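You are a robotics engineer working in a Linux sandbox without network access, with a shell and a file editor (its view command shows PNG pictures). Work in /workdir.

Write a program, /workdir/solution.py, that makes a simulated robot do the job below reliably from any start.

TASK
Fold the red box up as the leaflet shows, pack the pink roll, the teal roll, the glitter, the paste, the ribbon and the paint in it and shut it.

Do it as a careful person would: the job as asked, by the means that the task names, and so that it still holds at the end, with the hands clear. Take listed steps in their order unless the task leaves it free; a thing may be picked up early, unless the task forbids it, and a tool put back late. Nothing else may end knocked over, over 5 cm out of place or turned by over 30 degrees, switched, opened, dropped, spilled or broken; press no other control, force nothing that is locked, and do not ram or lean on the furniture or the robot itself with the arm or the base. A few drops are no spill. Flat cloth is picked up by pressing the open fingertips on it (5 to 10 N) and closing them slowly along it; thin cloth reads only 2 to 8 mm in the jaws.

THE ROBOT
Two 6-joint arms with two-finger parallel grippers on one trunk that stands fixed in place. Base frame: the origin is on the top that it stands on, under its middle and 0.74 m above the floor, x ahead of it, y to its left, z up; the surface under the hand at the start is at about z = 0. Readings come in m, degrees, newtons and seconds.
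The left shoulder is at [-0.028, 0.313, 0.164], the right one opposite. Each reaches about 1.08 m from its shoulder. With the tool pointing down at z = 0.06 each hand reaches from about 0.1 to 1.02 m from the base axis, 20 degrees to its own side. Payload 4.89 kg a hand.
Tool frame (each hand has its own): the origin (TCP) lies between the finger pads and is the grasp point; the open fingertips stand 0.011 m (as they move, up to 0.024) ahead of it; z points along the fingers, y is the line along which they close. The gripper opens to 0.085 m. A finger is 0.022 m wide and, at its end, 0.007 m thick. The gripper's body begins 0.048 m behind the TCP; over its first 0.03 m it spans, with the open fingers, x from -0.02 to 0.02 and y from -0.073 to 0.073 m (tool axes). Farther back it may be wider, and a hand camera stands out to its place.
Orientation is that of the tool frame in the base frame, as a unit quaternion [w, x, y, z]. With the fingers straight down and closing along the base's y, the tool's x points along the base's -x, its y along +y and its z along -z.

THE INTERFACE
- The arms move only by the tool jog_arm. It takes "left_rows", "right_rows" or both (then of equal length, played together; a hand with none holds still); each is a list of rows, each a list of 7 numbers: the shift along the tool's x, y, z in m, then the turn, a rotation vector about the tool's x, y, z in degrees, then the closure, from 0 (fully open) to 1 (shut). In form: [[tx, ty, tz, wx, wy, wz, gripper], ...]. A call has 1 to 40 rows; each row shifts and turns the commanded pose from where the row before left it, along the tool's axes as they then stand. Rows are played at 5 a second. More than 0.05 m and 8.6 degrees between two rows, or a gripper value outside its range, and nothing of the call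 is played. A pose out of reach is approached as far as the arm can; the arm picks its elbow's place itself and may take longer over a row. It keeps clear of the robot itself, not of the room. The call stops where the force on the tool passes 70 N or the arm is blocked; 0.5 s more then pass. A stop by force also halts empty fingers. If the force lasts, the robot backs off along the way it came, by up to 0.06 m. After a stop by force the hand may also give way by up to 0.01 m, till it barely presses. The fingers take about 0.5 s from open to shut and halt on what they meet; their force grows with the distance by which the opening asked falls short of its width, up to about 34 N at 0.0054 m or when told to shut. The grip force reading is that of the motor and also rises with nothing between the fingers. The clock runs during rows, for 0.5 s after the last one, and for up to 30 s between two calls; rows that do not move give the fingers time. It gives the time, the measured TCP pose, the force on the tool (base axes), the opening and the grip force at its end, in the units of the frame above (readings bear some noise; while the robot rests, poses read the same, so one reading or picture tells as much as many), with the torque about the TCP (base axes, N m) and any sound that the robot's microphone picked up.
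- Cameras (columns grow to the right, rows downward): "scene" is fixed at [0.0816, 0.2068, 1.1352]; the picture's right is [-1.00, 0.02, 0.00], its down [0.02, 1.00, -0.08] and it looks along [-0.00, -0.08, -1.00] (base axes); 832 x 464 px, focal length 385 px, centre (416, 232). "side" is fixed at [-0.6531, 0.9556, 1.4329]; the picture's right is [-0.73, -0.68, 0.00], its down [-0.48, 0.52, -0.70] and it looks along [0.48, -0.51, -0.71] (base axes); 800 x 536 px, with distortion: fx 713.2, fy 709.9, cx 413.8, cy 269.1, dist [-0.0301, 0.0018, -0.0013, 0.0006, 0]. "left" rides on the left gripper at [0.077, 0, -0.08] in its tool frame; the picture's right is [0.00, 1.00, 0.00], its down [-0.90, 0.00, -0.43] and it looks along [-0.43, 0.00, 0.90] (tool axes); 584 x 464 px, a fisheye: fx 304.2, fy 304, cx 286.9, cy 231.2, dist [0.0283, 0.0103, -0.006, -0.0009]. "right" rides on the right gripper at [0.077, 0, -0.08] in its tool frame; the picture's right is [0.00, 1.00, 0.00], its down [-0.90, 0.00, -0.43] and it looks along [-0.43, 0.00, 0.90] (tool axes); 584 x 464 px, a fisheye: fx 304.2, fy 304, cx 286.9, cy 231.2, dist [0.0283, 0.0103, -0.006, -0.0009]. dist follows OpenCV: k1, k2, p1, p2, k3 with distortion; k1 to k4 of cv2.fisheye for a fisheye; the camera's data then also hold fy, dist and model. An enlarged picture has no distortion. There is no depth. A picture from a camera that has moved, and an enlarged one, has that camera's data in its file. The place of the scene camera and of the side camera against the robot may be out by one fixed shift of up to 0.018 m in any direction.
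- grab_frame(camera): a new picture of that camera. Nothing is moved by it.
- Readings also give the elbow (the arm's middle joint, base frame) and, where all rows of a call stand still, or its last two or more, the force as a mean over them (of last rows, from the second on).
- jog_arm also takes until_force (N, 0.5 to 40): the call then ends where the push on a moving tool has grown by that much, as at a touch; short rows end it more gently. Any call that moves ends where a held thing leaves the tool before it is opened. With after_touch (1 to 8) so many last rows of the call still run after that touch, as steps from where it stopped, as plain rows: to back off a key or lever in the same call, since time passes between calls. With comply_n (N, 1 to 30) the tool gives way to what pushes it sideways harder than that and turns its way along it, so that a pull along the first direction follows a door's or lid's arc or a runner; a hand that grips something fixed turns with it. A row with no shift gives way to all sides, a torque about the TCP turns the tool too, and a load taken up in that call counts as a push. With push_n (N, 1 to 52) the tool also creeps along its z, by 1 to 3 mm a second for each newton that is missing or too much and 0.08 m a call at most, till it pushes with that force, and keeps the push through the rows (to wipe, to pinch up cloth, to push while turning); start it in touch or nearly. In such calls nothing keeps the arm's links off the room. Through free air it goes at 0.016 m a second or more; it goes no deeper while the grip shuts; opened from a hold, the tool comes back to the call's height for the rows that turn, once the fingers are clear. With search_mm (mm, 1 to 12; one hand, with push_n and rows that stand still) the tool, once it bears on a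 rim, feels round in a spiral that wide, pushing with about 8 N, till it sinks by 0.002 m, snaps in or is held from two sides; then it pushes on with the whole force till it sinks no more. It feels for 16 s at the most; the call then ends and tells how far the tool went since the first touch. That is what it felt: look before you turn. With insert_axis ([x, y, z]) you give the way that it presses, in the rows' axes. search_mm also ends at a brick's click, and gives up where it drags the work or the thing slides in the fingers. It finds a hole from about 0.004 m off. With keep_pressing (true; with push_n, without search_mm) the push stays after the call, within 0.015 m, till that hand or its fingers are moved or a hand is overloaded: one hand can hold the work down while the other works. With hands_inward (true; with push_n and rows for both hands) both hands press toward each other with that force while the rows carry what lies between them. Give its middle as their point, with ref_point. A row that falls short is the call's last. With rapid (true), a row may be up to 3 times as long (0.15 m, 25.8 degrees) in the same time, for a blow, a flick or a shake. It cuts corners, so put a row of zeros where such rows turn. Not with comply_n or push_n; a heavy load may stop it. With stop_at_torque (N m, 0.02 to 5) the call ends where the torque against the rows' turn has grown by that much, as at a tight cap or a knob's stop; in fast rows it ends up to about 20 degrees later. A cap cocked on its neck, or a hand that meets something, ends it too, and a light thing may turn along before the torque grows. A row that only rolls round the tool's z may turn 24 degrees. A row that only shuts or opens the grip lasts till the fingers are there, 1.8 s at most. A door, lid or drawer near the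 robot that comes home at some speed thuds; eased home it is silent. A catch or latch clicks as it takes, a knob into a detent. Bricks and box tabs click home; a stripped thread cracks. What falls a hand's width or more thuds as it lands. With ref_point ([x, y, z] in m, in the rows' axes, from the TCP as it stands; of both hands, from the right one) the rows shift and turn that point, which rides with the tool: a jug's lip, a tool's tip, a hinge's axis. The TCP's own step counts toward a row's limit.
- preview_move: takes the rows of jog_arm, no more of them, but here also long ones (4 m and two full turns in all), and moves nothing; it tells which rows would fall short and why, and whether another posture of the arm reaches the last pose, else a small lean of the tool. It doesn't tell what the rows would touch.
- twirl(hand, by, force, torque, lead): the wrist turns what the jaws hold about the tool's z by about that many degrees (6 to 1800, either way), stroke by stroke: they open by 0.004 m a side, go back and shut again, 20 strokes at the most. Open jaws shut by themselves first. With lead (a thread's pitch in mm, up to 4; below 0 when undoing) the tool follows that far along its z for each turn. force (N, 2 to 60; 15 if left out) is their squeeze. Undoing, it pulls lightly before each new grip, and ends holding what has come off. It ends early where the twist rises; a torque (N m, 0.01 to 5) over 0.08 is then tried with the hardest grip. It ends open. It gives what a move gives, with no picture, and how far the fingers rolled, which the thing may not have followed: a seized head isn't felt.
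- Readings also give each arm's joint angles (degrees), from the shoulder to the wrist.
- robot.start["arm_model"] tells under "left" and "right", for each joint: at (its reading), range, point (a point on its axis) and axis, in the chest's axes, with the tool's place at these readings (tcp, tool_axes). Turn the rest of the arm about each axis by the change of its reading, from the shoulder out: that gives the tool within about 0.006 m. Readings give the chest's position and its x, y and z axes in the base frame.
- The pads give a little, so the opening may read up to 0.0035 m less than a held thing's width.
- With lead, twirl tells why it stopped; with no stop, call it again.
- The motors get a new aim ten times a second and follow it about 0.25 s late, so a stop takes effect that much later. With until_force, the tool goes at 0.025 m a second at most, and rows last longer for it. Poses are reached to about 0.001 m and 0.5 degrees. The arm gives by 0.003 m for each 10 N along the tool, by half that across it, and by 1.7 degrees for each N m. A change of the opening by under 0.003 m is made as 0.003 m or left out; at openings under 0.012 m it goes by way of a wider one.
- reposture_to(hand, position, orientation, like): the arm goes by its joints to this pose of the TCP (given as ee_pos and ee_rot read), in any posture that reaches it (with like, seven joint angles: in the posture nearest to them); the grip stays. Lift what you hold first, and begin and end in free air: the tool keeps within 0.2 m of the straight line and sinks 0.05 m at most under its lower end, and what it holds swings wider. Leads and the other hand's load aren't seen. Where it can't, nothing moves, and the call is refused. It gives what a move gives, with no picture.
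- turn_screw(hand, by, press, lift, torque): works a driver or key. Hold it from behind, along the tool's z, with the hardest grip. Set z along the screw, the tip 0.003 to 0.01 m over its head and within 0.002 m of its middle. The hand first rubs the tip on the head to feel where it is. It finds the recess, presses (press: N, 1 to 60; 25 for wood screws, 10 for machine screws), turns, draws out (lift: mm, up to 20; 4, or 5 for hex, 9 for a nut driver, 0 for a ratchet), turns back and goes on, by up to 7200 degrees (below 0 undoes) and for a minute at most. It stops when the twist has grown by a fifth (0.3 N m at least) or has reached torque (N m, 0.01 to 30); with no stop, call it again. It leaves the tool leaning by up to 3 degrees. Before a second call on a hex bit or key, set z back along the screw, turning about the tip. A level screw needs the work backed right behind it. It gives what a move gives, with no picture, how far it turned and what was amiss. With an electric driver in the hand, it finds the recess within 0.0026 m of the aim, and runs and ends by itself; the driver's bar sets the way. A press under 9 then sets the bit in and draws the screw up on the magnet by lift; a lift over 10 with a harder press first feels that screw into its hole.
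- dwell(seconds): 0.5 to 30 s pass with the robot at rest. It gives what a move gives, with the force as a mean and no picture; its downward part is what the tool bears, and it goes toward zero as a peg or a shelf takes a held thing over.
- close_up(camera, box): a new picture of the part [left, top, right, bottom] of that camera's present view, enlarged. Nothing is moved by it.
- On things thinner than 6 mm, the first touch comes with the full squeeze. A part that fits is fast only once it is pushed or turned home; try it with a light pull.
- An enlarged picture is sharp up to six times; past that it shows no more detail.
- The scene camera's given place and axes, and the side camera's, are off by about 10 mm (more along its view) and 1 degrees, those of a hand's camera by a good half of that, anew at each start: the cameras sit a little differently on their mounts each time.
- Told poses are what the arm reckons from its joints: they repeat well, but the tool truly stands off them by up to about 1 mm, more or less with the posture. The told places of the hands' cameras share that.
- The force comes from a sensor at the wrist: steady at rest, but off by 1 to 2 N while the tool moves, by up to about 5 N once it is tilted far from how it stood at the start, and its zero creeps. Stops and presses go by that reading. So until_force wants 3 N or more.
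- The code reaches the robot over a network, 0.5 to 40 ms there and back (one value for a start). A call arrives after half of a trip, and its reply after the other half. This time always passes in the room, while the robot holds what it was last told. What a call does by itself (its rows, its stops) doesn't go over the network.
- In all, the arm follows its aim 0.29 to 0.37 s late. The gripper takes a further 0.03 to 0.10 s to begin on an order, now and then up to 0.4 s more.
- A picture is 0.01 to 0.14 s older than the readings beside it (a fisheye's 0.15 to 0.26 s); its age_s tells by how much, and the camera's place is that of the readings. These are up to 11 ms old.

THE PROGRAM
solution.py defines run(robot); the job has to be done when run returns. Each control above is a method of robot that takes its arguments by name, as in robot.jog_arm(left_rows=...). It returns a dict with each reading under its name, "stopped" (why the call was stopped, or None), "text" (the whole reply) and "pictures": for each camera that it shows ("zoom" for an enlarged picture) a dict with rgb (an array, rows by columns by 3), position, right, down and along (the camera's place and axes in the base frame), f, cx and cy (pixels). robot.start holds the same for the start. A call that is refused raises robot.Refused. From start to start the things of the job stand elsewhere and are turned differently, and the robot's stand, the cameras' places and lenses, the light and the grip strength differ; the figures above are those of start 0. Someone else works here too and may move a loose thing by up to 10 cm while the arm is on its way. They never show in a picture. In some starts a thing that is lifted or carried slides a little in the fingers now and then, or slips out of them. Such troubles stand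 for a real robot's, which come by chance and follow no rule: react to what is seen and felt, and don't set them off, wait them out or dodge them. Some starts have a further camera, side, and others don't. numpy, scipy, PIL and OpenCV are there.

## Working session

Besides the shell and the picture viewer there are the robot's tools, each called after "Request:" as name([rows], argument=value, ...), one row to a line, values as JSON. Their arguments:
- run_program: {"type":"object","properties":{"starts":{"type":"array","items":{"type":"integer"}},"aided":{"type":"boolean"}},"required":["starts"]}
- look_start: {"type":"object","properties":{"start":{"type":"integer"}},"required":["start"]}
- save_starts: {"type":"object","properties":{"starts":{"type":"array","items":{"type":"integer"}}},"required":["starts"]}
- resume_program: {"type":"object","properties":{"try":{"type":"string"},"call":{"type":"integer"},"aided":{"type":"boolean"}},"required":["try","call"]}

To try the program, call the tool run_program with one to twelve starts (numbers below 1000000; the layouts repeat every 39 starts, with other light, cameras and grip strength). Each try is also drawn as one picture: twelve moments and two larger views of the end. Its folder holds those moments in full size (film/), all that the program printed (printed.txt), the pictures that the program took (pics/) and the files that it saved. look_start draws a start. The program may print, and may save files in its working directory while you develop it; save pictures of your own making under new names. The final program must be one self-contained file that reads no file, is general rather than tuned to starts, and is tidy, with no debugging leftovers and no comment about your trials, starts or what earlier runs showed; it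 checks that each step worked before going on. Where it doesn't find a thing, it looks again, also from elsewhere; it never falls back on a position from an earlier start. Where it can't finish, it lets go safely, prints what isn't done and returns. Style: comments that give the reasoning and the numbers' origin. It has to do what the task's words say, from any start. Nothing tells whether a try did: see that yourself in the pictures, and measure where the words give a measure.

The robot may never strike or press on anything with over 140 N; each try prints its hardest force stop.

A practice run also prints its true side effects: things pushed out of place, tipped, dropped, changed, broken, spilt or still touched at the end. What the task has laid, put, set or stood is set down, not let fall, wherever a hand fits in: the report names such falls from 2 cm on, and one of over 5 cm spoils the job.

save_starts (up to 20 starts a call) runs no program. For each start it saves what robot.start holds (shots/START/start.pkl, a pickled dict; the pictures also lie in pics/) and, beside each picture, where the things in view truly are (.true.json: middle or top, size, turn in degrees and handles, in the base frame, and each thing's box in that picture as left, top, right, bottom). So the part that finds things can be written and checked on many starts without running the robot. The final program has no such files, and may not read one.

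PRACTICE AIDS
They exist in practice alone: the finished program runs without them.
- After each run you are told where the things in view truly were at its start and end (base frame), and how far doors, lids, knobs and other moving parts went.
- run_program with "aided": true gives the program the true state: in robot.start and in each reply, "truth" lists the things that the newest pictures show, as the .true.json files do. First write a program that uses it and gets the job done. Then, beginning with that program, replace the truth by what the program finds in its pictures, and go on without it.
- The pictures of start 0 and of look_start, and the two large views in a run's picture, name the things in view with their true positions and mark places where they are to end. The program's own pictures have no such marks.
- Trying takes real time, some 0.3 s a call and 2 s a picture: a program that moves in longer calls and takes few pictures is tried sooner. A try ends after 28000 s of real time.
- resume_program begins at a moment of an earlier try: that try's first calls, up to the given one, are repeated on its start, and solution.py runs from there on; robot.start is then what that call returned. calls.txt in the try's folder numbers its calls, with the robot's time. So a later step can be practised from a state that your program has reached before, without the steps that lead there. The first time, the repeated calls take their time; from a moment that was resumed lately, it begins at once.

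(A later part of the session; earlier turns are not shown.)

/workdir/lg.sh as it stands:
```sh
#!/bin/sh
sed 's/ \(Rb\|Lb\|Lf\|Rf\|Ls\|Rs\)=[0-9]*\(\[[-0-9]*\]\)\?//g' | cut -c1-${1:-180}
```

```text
truly, at the start (base frame, m): red box middle [0.153, 0.089, 0.002], turned -99.0 degrees; roll middle [0.068, -0.13, 0.017], turned -95.0 degrees; red box inside top [0.154, 0.089, 0.003], turned -99.0 degrees; roll middle [0.061, -0.206, 0.017], turned -95.0 degrees; glitter middle [0.14, -0.136, 0.018], turned -95.0 degrees; paste middle [0.133, -0.212, 0.018], turned -95.0 degrees; ribbon middle [0.211, -0.142, 0.017], turned -95.0 degrees; paint middle [0.205, -0.218, 0.017], turned -95.0 degrees; crimper leaflet middle [0.634, -0.15, 0.633], turned -90.0 degrees; red box right lid wing middle [0.327, -0.04, 0.002], turned to 0.0 degrees (shut 90.0, open 0.0); board of kit goods middle [0.136, -0.174, 0.004], turned -95.0 degrees; red box right back ear middle [0.231, -0.036, 0.002], turned to 0.0 degrees (shut 90.0, open 0.0); red box lid flap middle [0.426, 0.047, 0.002], turned to 0.0 degrees (shut 90.0, open 0.0); red box lid middle [0.34, 0.06, 0.002], turned to 0.0 degrees (shut 90.0, open 0.0); red box back wall middle [0.249, 0.074, 0.002], turned to -0.0 degrees (shut 90.0, open 0.0)
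truly, at the end (base frame, m): red box middle [0.263, 0.06, 0.002], turned -98.0 degrees; roll middle [0.273, 0.116, 0.012], turned -147.0 degrees; red box inside top [0.264, 0.06, 0.003], turned -98.0 degrees; roll middle [0.256, 0.003, 0.012], turned -43.0 degrees; glitter middle [0.231, 0.093, 0.013], turned -72.0 degrees; paste middle [0.224, 0.037, 0.013], turned -87.0 degrees; ribbon middle [0.309, 0.087, 0.012], turned -88.0 degrees; paint middle [0.304, 0.026, 0.012], turned -98.0 degrees; red box right lid wing middle [0.256, -0.022, 0.031], turned to 87.9 degrees (shut 90.0, open 0.0); red box right side middle [0.251, -0.026, 0.027], turned to 89.6 degrees (shut 90.0, open 0.0); red box right back ear middle [0.322, -0.007, 0.027], turned to 89.6 degrees (shut 90.0, open 0.0); red box wall top middle [0.195, 0.07, 0.053], turned to 82.9 degrees (shut 90.0, open 0.0); red box lid middle [0.27, 0.059, 0.051], turned to 94.0 degrees (shut 90.0, open 0.0); red box right front ear middle [0.187, 0.013, 0.027], turned to 89.6 degrees (shut 90.0, open 0.0); red box back wall middle [0.335, 0.05, 0.027], turned to 87.6 degrees (shut 90.0, open 0.0); red box lid flap middle [0.203, 0.068, 0.028], turned to 85.6 degrees (shut 90.0, open 0.0)
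truly, parts that move: red box right lid wing turns from 90 (shut) to 0 (open) degrees: 0 at the start, -0.2 to 148.1 on the way, 87.9 at the end; red box right back ear turns from 90 (shut) to 0 (open) degrees: 0 at the start, -15.8 to 151.1 on the way, 89.6 at the end; red box lid flap turns from 90 (shut) to 0 (open) degrees: 0 at the start, -17 to 101.7 on the way, 85.6 at the end; red box lid turns from 90 (shut) to 0 (open) degrees: 0 at the start, -0.1 to 94 on the way, 94 at the end; red box back wall turns from 90 (shut) to 0 (open) degrees: -0 at the start, -0 to 87.6 on the way, 87.6 at the end; red box right side turns from 90 (shut) to 0 (open) degrees: -0 at the start, -0 to 141.9 on the way, 89.6 at the end; red box left back ear turns from 90 (shut) to 0 (open) degrees: 0 at the start, -0.5 to 152.3 on the way, 86.5 at the end; red box left lid wing turns from 90 (shut) to 0 (open) degrees: 0 at the start, -0.2 to 148.5 on the way, 85.6 at the end
The box is folded, packed and shut.

start 32: the program ran to its end; ended at 541 s after 259 calls; force stops 0; side effects: none; picture: runs/052_start32/film.png
truly, at the start (base frame, m): red box middle [0.152, 0.092, 0.002], turned -98.0 degrees; roll middle [0.067, -0.162, 0.017], turned -79.0 degrees; red box inside top [0.154, 0.092, 0.003], turned -98.0 degrees; roll middle [0.081, -0.237, 0.017], turned -79.0 degrees; glitter middle [0.138, -0.148, 0.018], turned -79.0 degrees; paste middle [0.152, -0.223, 0.018], turned -79.0 degrees; ribbon middle [0.208, -0.135, 0.017], turned -79.0 degrees; paint middle [0.223, -0.209, 0.017], turned -79.0 degrees; crimper leaflet middle [0.634, -0.15, 0.633], turned -90.0 degrees; red box lid flap middle [0.426, 0.055, 0.002], turned to 0.0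 degrees (shut 90.0, open 0.0); red box right lid wing middle [0.329, -0.034, 0.002], turned to 0.0 degrees (shut 90.0, open 0.0); red box lid middle [0.34, 0.067, 0.002], turned to 0.0 degrees (shut 90.0, open 0.0); red box left lid wing middle [0.356, 0.167, 0.002], turned to 0.0 degrees (shut 90.0, open 0.0); red box right back ear middle [0.233, -0.032, 0.002], turned to 0.0 degrees (shut 90.0, open 0.0); red box back wall middle [0.248, 0.079, 0.002], turned to -0.0 degrees (shut 90.0, open 0.0); doll leaflet middle [0.634, 0.3, 0.633], turned -90.0 degrees
truly, at the end (base frame, m): red box middle [0.262, 0.061, 0.002], turned -98.0 degrees; roll middle [0.271, 0.118, 0.012], turned -132.0 degrees; red box inside top [0.264, 0.061, 0.003], turned -98.0 degrees; roll middle [0.256, 0.005, 0.012], turned -71.0 degrees; glitter middle [0.231, 0.094, 0.013], turned -72.0 degrees; paste middle [0.224, 0.038, 0.013], turned -72.0 degrees; ribbon middle [0.308, 0.089, 0.012], turned -71.0 degrees; paint middle [0.302, 0.029, 0.012], turned -98.0 degrees; red box right lid wing middle [0.255, -0.021, 0.031], turned to 87.9 degrees (shut 90.0, open 0.0); red box right side middle [0.25, -0.025, 0.027], turned to 89.6 degrees (shut 90.0, open 0.0); red box right back ear middle [0.322, -0.006, 0.027], turned to 89.6 degrees (shut 90.0, open 0.0); red box wall top middle [0.194, 0.071, 0.053], turned to 83.6 degrees (shut 90.0, open 0.0); red box lid middle [0.269, 0.06, 0.05], turned to 94.3 degrees (shut 90.0, open 0.0); red box right front ear middle [0.186, 0.014, 0.027], turned to 89.6 degrees (shut 90.0, open 0.0); red box back wall middle [0.334, 0.051, 0.027], turned to 87.6 degrees (shut 90.0, open 0.0); red box inner wall middle [0.198, 0.07, 0.028], turned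 to 95.7 degrees (shut 90.0, open 0.0)
truly, parts that move: red box lid flap turns from 90 (shut) to 0 (open) degrees: 0 at the start, -21.8 to 98.9 on the way, 85.2 at the end; red box right lid wing turns from 90 (shut) to 0 (open) degrees: 0 at the start, 0 to 148.2 on the way, 87.9 at the end; red box lid turns from 90 (shut) to 0 (open) degrees: 0 at the start, -0.1 to 94.4 on the way, 94.3 at the end; red box left lid wing turns from 90 (shut) to 0 (open) degrees: 0 at the start, -0.1 to 149.1 on the way, 85.9 at the end; red box right back ear turns from 90 (shut) to 0 (open) degrees: 0 at the start, -11.9 to 154.1 on the way, 89.6 at the end; red box back wall turns from 90 (shut) to 0 (open) degrees: -0 at the start, -0 to 87.6 on the way, 87.6 at the end; red box right side turns from 90 (shut) to 0 (open) degrees: -0 at the start, -0 to 140.3 on the way, 89.6 at the end; red box left back ear turns from 90 (shut) to 0 (open) degrees: 0 at the start, -0.4 to 152.9 on the way, 86.3 at the end
trying again: an arm was stopped: stopped in row 5 (left hand): the held thing left the tool; the commanded pose is now the measured one
The box is folded, packed and shut.

start 33: the program ran to its end; ended at 569 s after 264 calls; force stops 0; side effects: none; picture: runs/052_start33/film.png
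truly, at the start (base frame, m): red box middle [0.175, 0.058, 0.002], turned -93.0 degrees; roll middle [0.047, -0.147, 0.017], turned -89.0 degrees; red box inside top [0.177, 0.058, 0.003], turned -93.0 degrees; roll middle [0.049, -0.223, 0.017], turned -89.0 degrees; glitter middle [0.119, -0.146, 0.018], turned -89.0 degrees; paste middle [0.121, -0.222, 0.018], turned -89.0 degrees; ribbon middle [0.191, -0.144, 0.017], turned -89.0 degrees; paint middle [0.193, -0.22, 0.017], turned -89.0 degrees; red box right lid wing middle [0.363, -0.051, 0.002], turned to 0.0 degrees (shut 90.0, open 0.0); red box lid middle [0.364, 0.05, 0.002], turned to 0.0 degrees (shut 90.0, open 0.0); red box lid flap middle [0.451, 0.046, 0.002], turned to 0.0 degrees (shut 90.0, open 0.0); red box right back ear middle [0.267, -0.058, 0.002], turned to 0.0 degrees (shut 90.0, open 0.0); red box back wall middle [0.272, 0.054, 0.002], turned to -0.0 degrees (shut 90.0, open 0.0); red box left lid wing middle [0.371, 0.151, 0.002], turned to 0.0 degrees (shut 90.0, open 0.0); board of kit goods middle [0.12, -0.184, 0.004], turned -89.0 degrees; red box right side middle [0.17, -0.054, 0.002], turned to -0.0 degrees (shut 90.0, open 0.0)
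truly, at the end (base frame, m): red box middle [0.262, 0.066, 0.002], turned -98.0 degrees; roll middle [0.27, 0.121, 0.012], turned -125.0 degrees; red box inside top [0.264, 0.065, 0.003], turned -98.0 degrees; roll middle [0.255, 0.011, 0.012], turned -52.0 degrees; glitter middle [0.23, 0.101, 0.013], turned -82.0 degrees; paste middle [0.224, 0.044, 0.013], turned -81.0 degrees; ribbon middle [0.31, 0.096, 0.012], turned -82.0 degrees; paint middle [0.304, 0.035, 0.012], turned -98.0 degrees; red box right lid wing middle [0.256, -0.017, 0.031], turned to 87.9 degrees (shut 90.0, open 0.0); red box right side middle [0.25, -0.02, 0.027], turned to 89.6 degrees (shut 90.0, open 0.0); red box right back ear middle [0.322, -0.001, 0.027], turned to 89.5 degrees (shut 90.0, open 0.0); red box wall top middle [0.194, 0.075, 0.053], turned to 85.6 degrees (shut 90.0, open 0.0); red box lid middle [0.269, 0.065, 0.05], turned to 94.2 degrees (shut 90.0, open 0.0); red box right front ear middle [0.187, 0.018, 0.027], turned to 89.6 degrees (shut 90.0, open 0.0); red box back wall middle [0.334, 0.056, 0.027], turned to 87.6 degrees (shut 90.0, open 0.0); red box lid flap middle [0.203, 0.074, 0.027], turned to 85.5 degrees (shut 90.0, open 0.0)
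truly, parts that move: red box right lid wing turns from 90 (shut) to 0 (open) degrees: 0 at the start, 0 to 148.5 on the way, 87.9 at the end; red box lid turns from 90 (shut) to 0 (open) degrees: 0 at the start, -0.1 to 94.2 on the way, 94.2 at the end; red box lid flap turns from 90 (shut) to 0 (open) degrees: 0 at the start, -20.4 to 99.2 on the way, 85.5 at the end; red box right back ear turns from 90 (shut) to 0 (open) degrees: 0 at the start, -10.8 to 152.6 on the way, 89.5 at the end; red box back wall turns from 90 (shut) to 0 (open) degrees: -0 at the start, -0 to 87.6 on the way, 87.6 at the end; red box left lid wing turns from 90 (shut) to 0 (open) degrees: 0 at the start, -0.4 to 149.4 on the way, 86.1 at the end; red box right side turns from 90 (shut) to 0 (open) degrees: -0 at the start, -0 to 139.8 on the way, 89.6 at the end; red box left back ear turns from 90 (shut) to 0 (open) degrees: 0 at the start, -0.4 to 153.8 on the way, 87 at the end
The box is folded, packed and shut.

start 34: the program ran to its end; ended at 598 s after 284 calls; force stops 0; side effects: none; picture: runs/052_start34/film.png
truly, at the start (base frame, m): red box middle [0.16, 0.068, 0.002], turned -87.0 degrees; roll middle [0.063, -0.134, 0.017], turned -90.0 degrees; red box inside top [0.161, 0.068, 0.003], turned -87.0 degrees; roll middle [0.062, -0.21, 0.017], turned -90.0 degrees; glitter middle [0.135, -0.134, 0.018], turned -90.0 degrees; paste middle [0.134, -0.21, 0.018], turned -90.0 degrees; ribbon middle [0.207, -0.134, 0.017], turned -90.0 degrees; paint middle [0.206, -0.21, 0.017], turned -90.0 degrees; red box right lid wing middle [0.357, -0.023, 0.002], turned to 0.0 degrees (shut 90.0, open 0.0); red box lid middle [0.349, 0.077,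 0.002], turned to 0.0 degrees (shut 90.0, open 0.0); crimper leaflet middle [0.634, -0.15, 0.633], turned -90.0 degrees; red box lid flap middle [0.436, 0.082, 0.002], turned to 0.0 degrees (shut 90.0, open 0.0); red box right back ear middle [0.262, -0.039, 0.002], turned to 0.0 degrees (shut 90.0, open 0.0); red box back wall middle [0.257, 0.073, 0.002], turned to -0.0 degrees (shut 90.0, open 0.0); red box left lid wing middle [0.346, 0.179, 0.002], turned to 0.0 degrees (shut 90.0, open 0.0); red box right side middle [0.165, -0.044, 0.002], turned to -0.0 degrees (shut 90.0, open 0.0)
truly, at the end (base frame, m): red box middle [0.263, 0.061, 0.002], turned -98.0 degrees; roll middle [0.273, 0.116, 0.012], turned -125.0 degrees; red box inside top [0.265, 0.061, 0.003], turned -98.0 degrees; roll middle [0.256, 0.007, 0.012], turned -53.0 degrees; glitter middle [0.233, 0.096, 0.013], turned -84.0 degrees; paste middle [0.227, 0.04, 0.013], turned -84.0 degrees; ribbon middle [0.312, 0.091, 0.012], turned -86.0 degrees; paint middle [0.306, 0.029, 0.012], turned -98.0 degrees; red box right lid wing middle [0.256, -0.022, 0.031], turned to 87.9 degrees (shut 90.0, open 0.0); red box right side middle [0.251, -0.025, 0.027], turned to 89.6 degrees (shut 90.0, open 0.0); red box right back ear middle [0.323, -0.007, 0.027], turned to 89.7 degrees (shut 90.0, open 0.0); red box wall top middle [0.196, 0.071, 0.053], turned to 82.1 degrees (shut 90.0, open 0.0); red box lid middle [0.27, 0.06, 0.05], turned to 94.3 degrees (shut 90.0, open 0.0); red box back wall middle [0.335, 0.05, 0.027], turned to 87.7 degrees (shut 90.0, open 0.0); red box inner wall middle [0.199, 0.07, 0.028], turned to 98.2 degrees (shut 90.0, open 0.0); red box lid flap middle [0.203, 0.07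, 0.027], turned to 84.1 degrees (shut 90.0, open 0.0)
truly, parts that move: red box right lid wing turns from 90 (shut) to 0 (open) degrees: 0 at the start, 0 to 148.3 on the way, 87.9 at the end; red box lid turns from 90 (shut) to 0 (open) degrees: 0 at the start, -0.1 to 94.3 on the way, 94.3 at the end; red box lid flap turns from 90 (shut) to 0 (open) degrees: 0 at the start, -17.8 to 99.7 on the way, 84.1 at the end; red box right back ear turns from 90 (shut) to 0 (open) degrees: 0 at the start, -14.9 to 152.3 on the way, 89.7 at the end; red box back wall turns from 90 (shut) to 0 (open) degrees: -0 at the start, -0 to 87.7 on the way, 87.7 at the end; red box left lid wing turns from 90 (shut) to 0 (open) degrees: 0 at the start, -0.4 to 148.6 on the way, 85.7 at the end; red box right side turns from 90 (shut) to 0 (open) degrees: -0 at the start, -0 to 141.8 on the way, 89.6 at the end; red box left back ear turns from 90 (shut) to 0 (open) degrees: 0 at the start, -3.1 to 155 on the way, 87.7 at the end
The box is folded, packed and shut.

start 36: the program ran to its end; ended at 572 s after 268 calls; force stops 0; side effects: none; picture: runs/052_start36/film.png
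truly, at the start (base frame, m): red box middle [0.183, 0.075, 0.002], turned -88.0 degrees; roll middle [0.062, -0.14, 0.017], turned -98.0 degrees; red box inside top [0.185, 0.075, 0.003], turned -88.0 degrees; roll middle [0.052, -0.215, 0.017], turned -98.0 degrees; glitter middle [0.133, -0.149, 0.018], turned -98.0 degrees; paste middle [0.123, -0.224, 0.018], turned -98.0 degrees; ribbon middle [0.204, -0.159, 0.017], turned -98.0 degrees; paint middle [0.194, -0.234, 0.017], turned -98.0 degrees; crimper leaflet middle [0.634, -0.15, 0.633], turned -90.0 degrees; red box right lid wing middle [0.38, -0.018, 0.002], turned to 0.0 degrees (shut 90.0, open 0.0); red box right back ear middle [0.285, -0.032, 0.002], turned to 0.0 degrees (shut 90.0, open 0.0); red box lid middle [0.372, 0.083, 0.002], turned to 0.0 degrees (shut 90.0, open 0.0); red box lid flap middle [0.46, 0.087, 0.002], turned to 0.0 degrees (shut 90.0, open 0.0); red box back wall middle [0.28, 0.079, 0.002], turned to -0.0 degrees (shut 90.0, open 0.0); red box right side middle [0.188, -0.037, 0.002], turned to -0.0 degrees (shut 90.0, open 0.0)
truly, at the end (base frame, m): red box middle [0.261, 0.062, 0.002], turned -98.0 degrees; roll middle [0.271, 0.117, 0.012], turned -142.0 degrees; red box inside top [0.263, 0.062, 0.003], turned -98.0 degrees; roll middle [0.254, 0.007, 0.012], turned -46.0 degrees; glitter middle [0.23, 0.095, 0.013], turned -91.0 degrees; paste middle [0.223, 0.039, 0.013], turned -91.0 degrees; ribbon middle [0.307, 0.09, 0.012], turned -90.0 degrees; paint middle [0.302, 0.029, 0.012], turned -99.0 degrees; red box right lid wing middle [0.254, -0.021, 0.03], turned to 88.0 degrees (shut 90.0, open 0.0); red box right side middle [0.249, -0.024, 0.027],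 turned to 89.7 degrees (shut 90.0, open 0.0); red box right back ear middle [0.321, -0.005, 0.027], turned to 89.6 degrees (shut 90.0, open 0.0); red box wall top middle [0.193, 0.071, 0.053], turned to 85.3 degrees (shut 90.0, open 0.0); red box lid middle [0.268, 0.061, 0.05], turned to 94.6 degrees (shut 90.0, open 0.0); red box right front ear middle [0.186, 0.015, 0.027], turned to 89.6 degrees (shut 90.0, open 0.0); red box back wall middle [0.333, 0.052, 0.027], turned to 87.7 degrees (shut 90.0, open 0.0); red box inner wall middle [0.197, 0.071, 0.028], turned to 94.0 degrees (shut 90.0, open 0.0)
truly, parts that move: red box right lid wing turns from 90 (shut) to 0 (open) degrees: 0 at the start, -0.1 to 148.6 on the way, 88 at the end; red box right back ear turns from 90 (shut) to 0 (open) degrees: 0 at the start, -13.1 to 153.1 on the way, 89.6 at the end; red box lid turns from 90 (shut) to 0 (open) degrees: 0 at the start, -0.1 to 94.7 on the way, 94.6 at the end; red box lid flap turns from 90 (shut) to 0 (open) degrees: 0 at the start, -19.7 to 99.5 on the way, 84.9 at the end; red box back wall turns from 90 (shut) to 0 (open) degrees: -0 at the start, -0 to 87.7 on the way, 87.7 at the end; red box right side turns from 90 (shut) to 0 (open) degrees: -0 at the start, -0 to 140.9 on the way, 89.7 at the end; red box left back ear turns from 90 (shut) to 0 (open) degrees: 0 at the start, -5.4 to 155.4 on the way, 88.2 at the end; red box right front ear turns from 90 (shut) to 0 (open) degrees: -0 at the start, -13.1 to 140.8 on the way, 89.6 at the end
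The box is folded, packed and shut.

start 37: the program ran to its end; ended at 532 s after 253 calls; force stops 0; side effects: none; picture: runs/052_start37/film.png
truly, at the start (base frame, m): red box middle [0.169, 0.085, 0.002], turned -97.0 degrees; roll middle [0.066, -0.147, 0.017], turned -91.0 degrees; red box inside top [0.17, 0.085, 0.003], turned -97.0 degrees; roll middle [0.064, -0.223, 0.017], turned -91.0 degrees; glitter middle [0.138, -0.148, 0.018], turned -91.0 degrees; paste middle [0.136, -0.224, 0.018], turned -91.0 degrees; ribbon middle [0.21, -0.15, 0.017], turned -91.0 degrees; paint middle [0.208, -0.226, 0.017], turned -91.0 degrees; red box right lid wing middle [0.347, -0.039, 0.002], turned to 0.0 degrees (shut 90.0, open 0.0); red box lid middle [0.356, 0.062, 0.002], turned to 0.0 degrees (shut 90.0, open 0.0); red box lid flap middle [0.443, 0.052, 0.002], turned to 0.0 degrees (shut 90.0, open 0.0); crimper leaflet middle [0.634, -0.15, 0.633], turned -90.0 degrees; red box right back ear middle [0.251, -0.038, 0.002], turned to 0.0 degrees (shut 90.0, open 0.0); red box back wall middle [0.265, 0.073, 0.002], turned to -0.0 degrees (shut 90.0, open 0.0); red box left lid wing middle [0.372, 0.162, 0.002], turned to 0.0 degrees (shut 90.0, open 0.0); red box right side middle [0.155, -0.027, 0.002], turned to -0.0 degrees (shut 90.0, open 0.0)
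truly, at the end (base frame, m): red box middle [0.262, 0.06, 0.002], turned -98.0 degrees; roll middle [0.272, 0.117, 0.012], turned -128.0 degrees; red box inside top [0.264, 0.06, 0.003], turned -98.0 degrees; roll middle [0.257, 0.004, 0.012], turned -53.0 degrees; glitter middle [0.23, 0.094, 0.013], turned -85.0 degrees; paste middle [0.223, 0.038, 0.013], turned -84.0 degrees; ribbon middle [0.309, 0.089, 0.012], turned -85.0 degrees; paint middle [0.304, 0.028, 0.012], turned -98.0 degrees; red box right lid wing middle [0.256, -0.022, 0.031], turned to 87.9 degrees (shut 90.0, open 0.0); red box right side middle [0.251, -0.026, 0.027], turned to 89.7 degrees (shut 90.0, open 0.0); red box right back ear middle [0.322, -0.007, 0.027], turned to 89.7 degrees (shut 90.0, open 0.0); red box wall top middle [0.195, 0.07, 0.053], turned to 81.5 degrees (shut 90.0, open 0.0); red box lid middle [0.269, 0.059, 0.05], turned to 94.5 degrees (shut 90.0, open 0.0); red box right front ear middle [0.187, 0.013, 0.027], turned to 89.6 degrees (shut 90.0, open 0.0); red box back wall middle [0.334, 0.05, 0.027], turned to 87.7 degrees (shut 90.0, open 0.0); red box inner wall middle [0.198, 0.069, 0.028], turned to 97.8 degrees (shut 90.0, open 0.0)
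truly, parts that move: red box right lid wing turns from 90 (shut) to 0 (open) degrees: 0 at the start, 0 to 148.3 on the way, 87.9 at the end; red box lid turns from 90 (shut) to 0 (open) degrees: 0 at the start, -2 to 94.5 on the way, 94.5 at the end; red box lid flap turns from 90 (shut) to 0 (open) degrees: 0 at the start, -22.5 to 98.8 on the way, 85 at the end; red box right back ear turns from 90 (shut) to 0 (open) degrees: 0 at the start, -11.4 to 153.2 on the way, 89.7 at the end; red box back wall turns from 90 (shut) to 0 (open) degrees: -0 at the start, -0 to 87.7 on the way, 87.7 at the end; red box left lid wing turns from 90 (shut) to 0 (open) degrees: 0 at the start, -0.6 to 148.4 on the way, 85.5 at the end; red box right side turns from 90 (shut) to 0 (open) degrees: -0 at the start, -0 to 140.1 on the way, 89.7 at the end; red box left back ear turns from 90 (shut) to 0 (open) degrees: 0 at the start, -0.6 to 154.5 on the way, 87.5 at the end
The box is folded, packed and shut.

start 38: the program ran to its end; ended at 529 s after 244 calls; force stops 0; side effects: none; picture: runs/052_start38/film.png
truly, at the start (base frame, m): red box middle [0.174, 0.103, 0.002], turned -104.0 degrees; roll middle [0.048, -0.142, 0.017], turned -90.0 degrees; red box inside top [0.176, 0.102, 0.003], turned -104.0 degrees; roll middle [0.048, -0.218, 0.017], turned -90.0 degrees; glitter middle [0.12, -0.142, 0.018], turned -90.0 degrees; paste middle [0.12, -0.218, 0.018], turned -90.0 degrees; ribbon middle [0.192, -0.142, 0.017], turned -90.0 degrees; paint middle [0.192, -0.218, 0.017], turned -90.0 degrees; red box right lid wing middle [0.337, -0.041, 0.002], turned to 0.0 degrees (shut 90.0, open 0.0); red box lid flap middle [0.443,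 0.037, 0.002], turned to 0.0 degrees (shut 90.0, open 0.0); red box lid middle [0.358, 0.058, 0.002], turned to 0.0 degrees (shut 90.0, open 0.0); red box right back ear middle [0.242, -0.029, 0.002], turned to 0.0 degrees (shut 90.0, open 0.0); red box back wall middle [0.269, 0.08, 0.002], turned to -0.0 degrees (shut 90.0, open 0.0); red box left lid wing middle [0.385, 0.156, 0.002], turned to 0.0 degrees (shut 90.0, open 0.0); doll leaflet middle [0.634, 0.3, 0.633], turned -90.0 degrees; red box left back ear middle [0.294, 0.189, 0.002], turned to 0.0 degrees (shut 90.0, open 0.0)
truly, at the end (base frame, m): red box middle [0.263, 0.06, 0.002], turned -98.0 degrees; roll middle [0.273, 0.118, 0.012], turned -143.0 degrees; red box inside top [0.265, 0.06, 0.003], turned -98.0 degrees; roll middle [0.256, 0.006, 0.012], turned -37.0 degrees; glitter middle [0.231, 0.094, 0.013], turned -84.0 degrees; paste middle [0.223, 0.039, 0.013], turned -84.0 degrees; ribbon middle [0.31, 0.088, 0.012], turned -84.0 degrees; paint middle [0.303, 0.027, 0.012], turned -98.0 degrees; red box right lid wing middle [0.256, -0.023, 0.031], turned to 87.9 degrees (shut 90.0, open 0.0); red box right side middle [0.251, -0.026, 0.027], turned to 89.5 degrees (shut 90.0, open 0.0); red box right back ear middle [0.323, -0.008, 0.027], turned to 89.7 degrees (shut 90.0, open 0.0); red box wall top middle [0.196, 0.07, 0.053], turned to 79.8 degrees (shut 90.0, open 0.0); red box lid middle [0.27, 0.059, 0.051], turned to 93.9 degrees (shut 90.0, open 0.0); red box right front ear middle [0.187, 0.013, 0.027], turned to 89.6 degrees (shut 90.0, open 0.0); red box back wall middle [0.335, 0.049, 0.027], turned to 87.6 degrees (shut 90.0, open 0.0); red box lid flap middle [0.203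, 0.068, 0.028], turned to 84.4 degrees (shut 90.0, open 0.0)
truly, parts that move: red box right lid wing turns from 90 (shut) to 0 (open) degrees: 0 at the start, 0 to 147.9 on the way, 87.9 at the end; red box lid flap turns from 90 (shut) to 0 (open) degrees: 0 at the start, -17.8 to 98.7 on the way, 84.4 at the end; red box lid turns from 90 (shut) to 0 (open) degrees: 0 at the start, -0.1 to 93.9 on the way, 93.9 at the end; red box right back ear turns from 90 (shut) to 0 (open) degrees: 0 at the start, -12.9 to 154.5 on the way, 89.7 at the end; red box back wall turns from 90 (shut) to 0 (open) degrees: -0 at the start, -0 to 87.6 on the way, 87.6 at the end; red box left lid wing turns from 90 (shut) to 0 (open) degrees: 0 at the start, 0 to 148.3 on the way, 85.5 at the end; red box left back ear turns from 90 (shut) to 0 (open) degrees: 0 at the start, -0.5 to 154.8 on the way, 87.5 at the end; red box right side turns from 90 (shut) to 0 (open) degrees: -0 at the start, -0 to 140.8 on the way, 89.5 at the end
The box is folded, packed and shut.

start 44: the program crashed; ended at 581 s after 267 calls; force stops 4, the hardest at 77 N; side effects: kit box roll is still touched; kit box lid is still touched; kit box flap is still touched; picture: runs/052_start44/film.png
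truly, at the start (base frame, m): red box middle [0.142, 0.084, 0.002], turned -91.0 degrees; roll middle [0.048, -0.142, 0.017], turned -90.0 degrees; red box inside top [0.144, 0.084, 0.003], turned -91.0 degrees; roll middle [0.048, -0.218, 0.017], turned -90.0 degrees; glitter middle [0.12, -0.142, 0.018], turned -90.0 degrees; paste middle [0.12, -0.218, 0.018], turned -90.0 degrees; ribbon middle [0.192, -0.142, 0.017], turned -90.0 degrees; paint middle [0.192, -0.218, 0.017], turned -90.0 degrees; crimper leaflet middle [0.634, -0.15, 0.633], turned -90.0 degrees; red box right lid wing middle [0.333, -0.02, 0.002], turned to 0.0 degrees (shut 90.0, open 0.0); red box lid flap middle [0.419, 0.08, 0.002], turned to 0.0 degrees (shut 90.0, open 0.0); red box lid middle [0.332, 0.081, 0.002], turned to 0.0 degrees (shut 90.0, open 0.0); red box right back ear middle [0.238, -0.029, 0.002], turned to 0.0 degrees (shut 90.0, open 0.0); board of kit goods middle [0.12, -0.18, 0.004], turned -90.0 degrees; red box back wall middle [0.24, 0.083, 0.002], turned to -0.0 degrees (shut 90.0, open 0.0)
truly, at the end (base frame, m): red box middle [0.26, 0.059, 0.002], turned -101.0 degrees; roll middle [0.273, 0.118, 0.012], turned -146.0 degrees; red box inside top [0.261, 0.059, 0.003], turned -101.0 degrees; roll middle [0.251, 0.003, 0.012], turned -40.0 degrees; glitter middle [0.229, 0.095, 0.013], turned -86.0 degrees; paste middle [0.219, 0.04, 0.013], turned -87.0 degrees; ribbon middle [0.308, 0.086, 0.012], turned -87.0 degrees; paint middle [0.299, 0.026, 0.012], turned -101.0 degrees; red box left front ear middle [0.204, 0.129, 0.027], turned to 89.6 degrees (shut 90.0, open 0.0); red box lid flap middle [0.203, 0.071, 0.072], turned to 90.5 degrees (shut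 90.0, open 0.0); red box wall top middle [0.193, 0.073, 0.052], turned to 95.1 degrees (shut 90.0, open 0.0); red box front wall middle [0.189, 0.073, 0.027], turned to 89.5 degrees (shut 90.0, open 0.0); red box inner wall middle [0.196, 0.072, 0.027], turned to 85.3 degrees (shut 90.0, open 0.0); red box lid middle [0.271, 0.057, 0.072], turned to 76.7 degrees (shut 90.0, open 0.0); red box right lid wing middle [0.247, -0.022, 0.055], turned to 87.9 degrees (shut 90.0, open 0.0); red box left lid wing middle [0.279, 0.14, 0.055], turned to 87.9 degrees (shut 90.0, open 0.0)
truly, parts that move: red box right lid wing turns from 90 (shut) to 0 (open) degrees: 0 at the start, 0 to 148.9 on the way, 87.9 at the end; red box lid flap turns from 90 (shut) to 0 (open) degrees: 0 at the start, -22 to 99 on the way, 90.5 at the end; red box lid turns from 90 (shut) to 0 (open) degrees: 0 at the start, -0.7 to 76.7 on the way, 76.7 at the end; red box right back ear turns from 90 (shut) to 0 (open) degrees: 0 at the start, -10 to 154.4 on the way, 89.3 at the end; red box back wall turns from 90 (shut) to 0 (open) degrees: -0 at the start, -0 to 85.8 on the way, 85.8 at the end; red box right side turns from 90 (shut) to 0 (open) degrees: -0 at the start, -0 to 139.4 on the way, 89.8 at the end; red box left lid wing turns from 90 (shut) to 0 (open) degrees: 0 at the start, 0 to 149.9 on the way, 87.9 at the end; red box left back ear turns from 90 (shut) to 0 (open) degrees: 0 at the start, -0.5 to 154.2 on the way, 87.6 at the end
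trying again: an arm was stopped: stopped in row 11 (right hand): the force on the tool passed its limit at 76 N (the readings are from after the stop); the commanded pose is now the measured one
trying again: an arm was stopped: stopped in row 11 (right hand): the force on the tool passed its limit at 77 N (the readings are from after the stop); the commanded pose is now the measured one
trying again: an arm was stopped: stopped in row 11 (right hand): the force on the tool passed its limit at 77 N (the readings are from after the stop); the commanded pose is now the measured one
trying again: an arm was stopped: stopped in row 11 (right hand): the force on the tool passed its limit at 74 N (the readings are from after the stop); the commanded pose is now the measured one
Traceback (most recent call last):
  File "solution.py", line 1295, in run
    job.ensure(*step)
    ~~~~~~~~~~^^^^^^^
  File "solution.py", line 658, in ensure
    raise Trouble(f'it did not work in {tries} tries')
<run_path>.Trouble: it did not work in 4 tries

During handling of the above exception, another exception occurred:

Traceback (most recent call last):
  File "solution.py", line 1298, in run
    print(f'Not done: {name} ({trouble})', *dict.fromkeys(rest[0] for rest in todo if rest[0] not in {name, *done}), sep=', ')
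    ~~~~~^^^^^^^^^^^^^^^^^^^^^^^^^^^^^^^^^^^^^^^^^^^^^^^^^^^^^^^^^^^^^^^^^^^^^^^^^^^^^^^^^^^^^^^^^^^^^^^^^^^^^^^^^^^^^^^^^^^^^
TypeError: print() got an unexpected keyword argument 'sep'

start 45: the program ran to its end; ended at 635 s after 294 calls; force stops 1, the hardest at 75 N; side effects: none; picture: runs/052_start45/film.png
truly, at the start (base frame, m): red box middle [0.185, 0.076, 0.002], turned -95.0 degrees; roll middle [0.062, -0.141, 0.017], turned -92.0 degrees; red box inside top [0.187, 0.076, 0.003], turned -95.0 degrees; roll middle [0.059, -0.217, 0.017], turned -92.0 degrees; glitter middle [0.134, -0.143, 0.018], turned -92.0 degrees; paste middle [0.131, -0.219, 0.018], turned -92.0 degrees; ribbon middle [0.206, -0.146, 0.017], turned -92.0 degrees; paint middle [0.203, -0.222, 0.017], turned -92.0 degrees; red box right lid wing middle [0.367, -0.043, 0.002], turned to 0.0 degrees (shut 90.0, open 0.0); red box lid middle [0.373, 0.058, 0.002], turned to 0.0 degrees (shut 90.0, open 0.0); red box lid flap middle [0.46, 0.05, 0.002], turned to 0.0 degrees (shut 90.0, open 0.0); red box right back ear middle [0.271, -0.044, 0.002], turned to 0.0 degrees (shut 90.0, open 0.0); red box back wall middle [0.282, 0.067, 0.002], turned to -0.0 degrees (shut 90.0, open 0.0); red box left lid wing middle [0.386, 0.159, 0.002], turned to 0.0 degrees (shut 90.0, open 0.0); red box left back ear middle [0.292, 0.179, 0.002], turned to 0.0 degrees (shut 90.0, open 0.0); red box right side middle [0.174, -0.036, 0.002], turned to -0.0 degrees (shut 90.0, open 0.0)
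truly, at the end (base frame, m): red box middle [0.26, 0.058, 0.002], turned -100.0 degrees; roll middle [0.273, 0.115, 0.012], turned -132.0 degrees; red box inside top [0.262, 0.058, 0.003], turned -100.0 degrees; roll middle [0.255, 0.003, 0.012], turned -55.0 degrees; glitter middle [0.231, 0.097, 0.013], turned -88.0 degrees; paste middle [0.223, 0.04, 0.013], turned -89.0 degrees; ribbon middle [0.307, 0.088, 0.012], turned -88.0 degrees; paint middle [0.303, 0.027, 0.012], turned -98.0 degrees; red box lid middle [0.272, 0.056, 0.072], turned to 76.7 degrees (shut 90.0, open 0.0); red box lid flap middle [0.203, 0.067, 0.072], turned to 90.5 degrees (shut 90.0, open 0.0); red box right lid wing middle [0.249, -0.024, 0.055], turned to 87.9 degrees (shut 90.0, open 0.0); red box wall top middle [0.192, 0.069, 0.052], turned to 95.0 degrees (shut 90.0, open 0.0); red box right side middle [0.245, -0.028, 0.027], turned to 89.8 degrees (shut 90.0, open 0.0); red box left lid wing middle [0.277, 0.139, 0.055], turned to 87.9 degrees (shut 90.0, open 0.0); red box right back ear middle [0.318, -0.011, 0.027], turned to 89.3 degrees (shut 90.0, open 0.0); red box back wall middle [0.332, 0.046, 0.027], turned to 85.8 degrees (shut 90.0, open 0.0)
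truly, parts that move: red box right lid wing turns from 90 (shut) to 0 (open) degrees: 0 at the start, 0 to 148.8 on the way, 87.9 at the end; red box lid turns from 90 (shut) to 0 (open) degrees: 0 at the start, -0.4 to 76.7 on the way, 76.7 at the end; red box lid flap turns from 90 (shut) to 0 (open) degrees: 0 at the start, -22.1 to 99.7 on the way, 90.5 at the end; red box right back ear turns from 90 (shut) to 0 (open) degrees: 0 at the start, -14.1 to 153 on the way, 89.3 at the end; red box back wall turns from 90 (shut) to 0 (open) degrees: -0 at the start, -0 to 85.8 on the way, 85.8 at the end; red box left lid wing turns from 90 (shut) to 0 (open) degrees: 0 at the start, -0.5 to 148.9 on the way, 87.9 at the end; red box left back ear turns from 90 (shut) to 0 (open) degrees: 0 at the start, -0.6 to 157.2 on the way, 89.2 at the end; red box right side turns from 90 (shut) to 0 (open) degrees: -0 at the start, -0 to 141.4 on the way, 89.8 at the end
trying again: the front wall is not in the fingers
trying again: an arm was stopped: stopped in row 13 (left hand): the force on the tool changed by as much as was asked; the commanded pose now lies on the row's line, as far along as the tool got
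trying again: an arm was stopped: stopped in row 11 (right hand): the force on the tool passed its limit at 75 N (the readings are from after the stop); the commanded pose is now the measured one
The box is folded, packed and shut.
```

```bash
cd /workdir; sed -i 's/^def print(\*a): log(.PRINT.,\*a); _print0(\*a)/def print(*a,**k): log("PRINT",*a); _print0(*a,**k)/' devlog.py; tail -2 devlog.py; for s in 44 45 38; do echo "== $s"; awk '/shut:/{f=1} f' runs/052_start$s/log.txt | ./lg.sh 175 | head -20; done
```

```text
_print0=_b.print
def print(*a,**k): log("PRINT",*a); _print0(*a,**k)
== 44
#236 505s shut:1029 l(-76.8 48.0 102.5) F(-0.8 0.7 -0.1) w0.0 | r(262.3 -40.6 165.8) F(0.4 0.8 -0.5) w32.8  
  #238 LOOK shut:1030 ok 311 0.02 262.0 62.9 -8.1 [261 63 -8] F=90[90] T=81[81] I=99[98] B=37[38] Lid=3[0] Fl=53[56] Rw=85[86] Lw=87[86]
#239 508s press:692 l(-75.7 47.7 53.2) F(-4.6 5.5 24.6) w0.0 | r(248.2 -22.5 133.1) F(-0.5 1.1 -0.5) w32.8  
#240 517s shut:1036 l(-75.9 47.3 53.0) F(-4.6 5.0 24.1) w0.0 | r(-43.2 -22.6 84.9) F(4.7 0.6 23.4) w34.5  
#241 521s shut:1038 l(-76.7 48.0 52.6) F(-7.6 0.5 23.5) w0.0 | r(-34.2 -22.3 92.2) F(14.2 -3.0 21.3) w0.0  
#242 523s shut:1040 l(-77.1 48.0 53.1) F(-2.4 1.1 3.5) w0.0 | r(-31.4 -22.9 91.8) F(3.1 1.6 4.7) w0.0  STOP stopped in row 11 (right hand): the force on the tool passed its li
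PRINT trying again: an arm was stopped: stopped in row 11 (right hand): the force on the tool passed its limit at 76 N (the readings are from after the stop); the commanded po
#243 526s draw_back:640 l(-84.4 54.5 116.4) F(-1.1 0.9 -0.3) w0.0 | r(-29.8 -44.5 129.6) F(0.8 1.6 -0.4) w0.3  
#244 530s survey:612 l(14.0 -41.7 229.1) F(-0.7 0.1 -0.4) w85.0 | r(231.3 -292.9 213.6) F(0.2 0.1 0.0) w0.3  
  #245 LOOK survey:615 ok 116 0.04 257.9 60.9 -10.2 [258 61 -10] F=90 T=81[94] I=99 B=95[86] Lid=66[76] Fl=85[90] Rw=79[88] Lw=87[88]
#246 537s shut:1029 l(-76.9 49.3 102.9) F(-1.0 0.5 0.3) w0.0 | r(-39.3 -40.8 150.0) F(0.5 0.9 -0.1) w0.0  
  #248 LOOK shut:1030 ok 238 0.00 259.1 60.5 -10.3 [258 61 -10] F=90[89] T=81[94] I=99[86] B=94 Lid=68[76] Fl=85[90] Rw=79[88] Lw=87[88]
#249 540s press:692 l(-75.3 48.9 52.6) F(-3.6 2.1 22.3) w0.0 | r(-43.5 -22.1 114.8) F(0.1 1.0 0.4) w0.0  
#250 543s shut:1040 l(-76.1 48.9 53.2) F(-2.4 1.3 3.0) w0.0 | r(-43.0 -22.1 96.5) F(1.4 0.1 3.9) w0.0  STOP stopped in row 11 (right hand): the force on the tool passed its li
PRINT trying again: an arm was stopped: stopped in row 11 (right hand): the force on the tool passed its limit at 77 N (the readings are from after the stop); the commanded po
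#251 546s draw_back:640 l(-84.1 55.2 116.3) F(-1.4 0.8 -0.6) w0.0 | r(-38.0 -43.5 134.4) F(-0.2 1.9 -0.1) w0.0  
#252 549s survey:612 l(17.7 -38.5 228.7) F(-0.5 0.3 -0.1) w85.0 | r(244.9 -281.5 215.0) F(0.3 0.6 0.3) w0.0  
  #253 LOOK survey:615 ok 117 0.03 258.6 60.5 -10.4 [258 60 -11] F=90 T=81[95] I=99 B=96[86] Lid=65[77] Fl=85[91] Rw=79[88] Lw=87[88]
#254 557s shut:1029 l(-76.9 48.6 102.1) F(-0.7 0.2 0.0) w0.0 | r(-38.2 -41.1 149.3) F(0.7 0.5 0.2) w0.0  
  #256 LOOK shut:1030 ok 233 0.00 260.1 60.4 -10.5 [258 60 -11] F=90[90] T=81[95] I=99[85] B=94 Lid=68[77] Fl=85[91] Rw=79[88] Lw=87[88]
== 45
#284 610s shut:1029 l(-77.5 49.4 104.1) F(-1.6 -0.5 0.6) w0.0 | r(266.3 -41.4 163.1) F(0.3 -1.2 2.1) w32.8  
  #286 LOOK shut:1030 ok 244 0.03 261.9 62.9 -8.0 [263 60 -7] F=90[90] T=81[81] I=99[98] B=39 Lid=-0[0] Fl=53[56] Rw=85[86] Lw=83
#287 612s press:692 l(-75.8 49.5 52.3) F(-3.2 3.5 19.6) w0.0 | r(248.7 -22.9 133.4) F(0.6 -1.1 2.4) w32.8  
#288 614s press:699 l(-75.7 49.4 52.2) F(-5.1 4.8 28.3) w0.0 | r(248.7 -22.9 133.4) F(0.5 -1.3 2.7) w32.8  
#289 622s shut:1036 l(-75.7 49.1 51.9) F(-5.1 4.1 27.7) w0.0 | r(-42.1 -23.3 85.1) F(5.4 -4.8 24.6) w33.5  
#290 626s shut:1038 l(-76.2 49.1 51.8) F(-6.1 3.9 28.0) w0.0 | r(-35.6 -23.3 93.0) F(11.0 -3.8 22.9) w0.0  
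#291 628s shut:1040 l(-77.1 49.1 52.2) F(-2.6 0.1 3.5) w0.0 | r(-33.1 -23.6 93.0) F(0.1 -0.8 8.6) w0.0  STOP stopped in row 11 (right hand): the force on the tool passed its l
PRINT trying again: an arm was stopped: stopped in row 11 (right hand): the force on the tool passed its limit at 75 N (the readings are from after the stop); the commanded po
#292 631s draw_back:640 l(-84.7 55.3 116.0) F(-0.5 0.0 -0.1) w0.0 | r(-30.9 -45.7 130.9) F(0.8 -1.2 2.0) w0.0  
#293 635s survey:612 l(14.4 -41.1 229.2) F(-1.2 1.3 0.1) w85.0 | r(230.7 -294.7 215.2) F(-0.3 0.5 -0.1) w0.0  
  #294 LOOK survey:615 ok 32 0.05 282.8 67.4 -14.0 [260 58 -10] F=90 T=81[95] I=99 B=96[86] Lid=105[77] Fl=85[90] Rw=82[88] Lw=83[88]
PRINT The box is folded, packed and shut.
== 38
#232 503s shut:1029 l(-77.1 48.5 101.8) F(0.0 -0.2 -1.2) w0.0 | r(267.9 -40.9 162.7) F(-0.3 -1.3 -0.4) w32.7  
  #234 LOOK shut:1030 ok 266 0.02 262.9 62.6 -8.2 [263 61 -8] F=90[90] T=81[77] I=99[102] B=39[38] Lid=-1[0] Fl=55[56] Rw=82[85] Lw=84[86]
#235 506s press:692 l(-76.6 48.7 52.4) F(-4.2 4.6 23.2) w0.0 | r(251.1 -22.2 133.1) F(-0.5 -0.9 -0.3) w32.7  
#236 514s shut:1036 l(-76.2 48.3 52.4) F(-2.9 3.3 22.5) w0.0 | r(-44.0 -21.9 75.4) F(-0.7 0.2 1.9) w32.3  
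#237 518s shut:1038 l(-76.2 48.2 52.4) F(-2.6 3.3 22.3) w0.0 | r(-40.1 -21.9 85.4) F(-0.6 -0.6 -0.4) w0.0  
#238 521s shut:1040 l(-76.1 48.2 52.1) F(-1.9 2.9 21.9) w0.0 | r(-41.4 -21.8 56.9) F(-0.9 -0.3 2.2) w0.0  
#239 525s shut:1041 l(-76.1 48.2 52.1) F(-1.5 2.4 21.8) w0.0 | r(-41.4 -21.9 56.6) F(-0.3 -0.5 1.2) w0.0  
#240 527s shut:1042 l(-77.4 48.9 105.9) F(-0.2 -0.1 -0.5) w0.0 | r(-41.1 -22.4 109.3) F(-0.7 -0.0 -0.9) w0.0  
#241 529s shut:1044 l(-30.3 29.8 219.1) F(0.7 0.4 -0.5) w85.0 | r(40.0 -129.3 150.6) F(-0.7 -0.3 -0.6) w0.0  
  #243 LOOK shut:1045 ok 322 0.02 263.3 60.1 -8.4 [263 60 -8] F=90 T=81[80] I=99 B=95[88] Lid=87[94] Fl=85[84] Rw=79[88] Lw=84
PRINT The box is folded, packed and shut.
```

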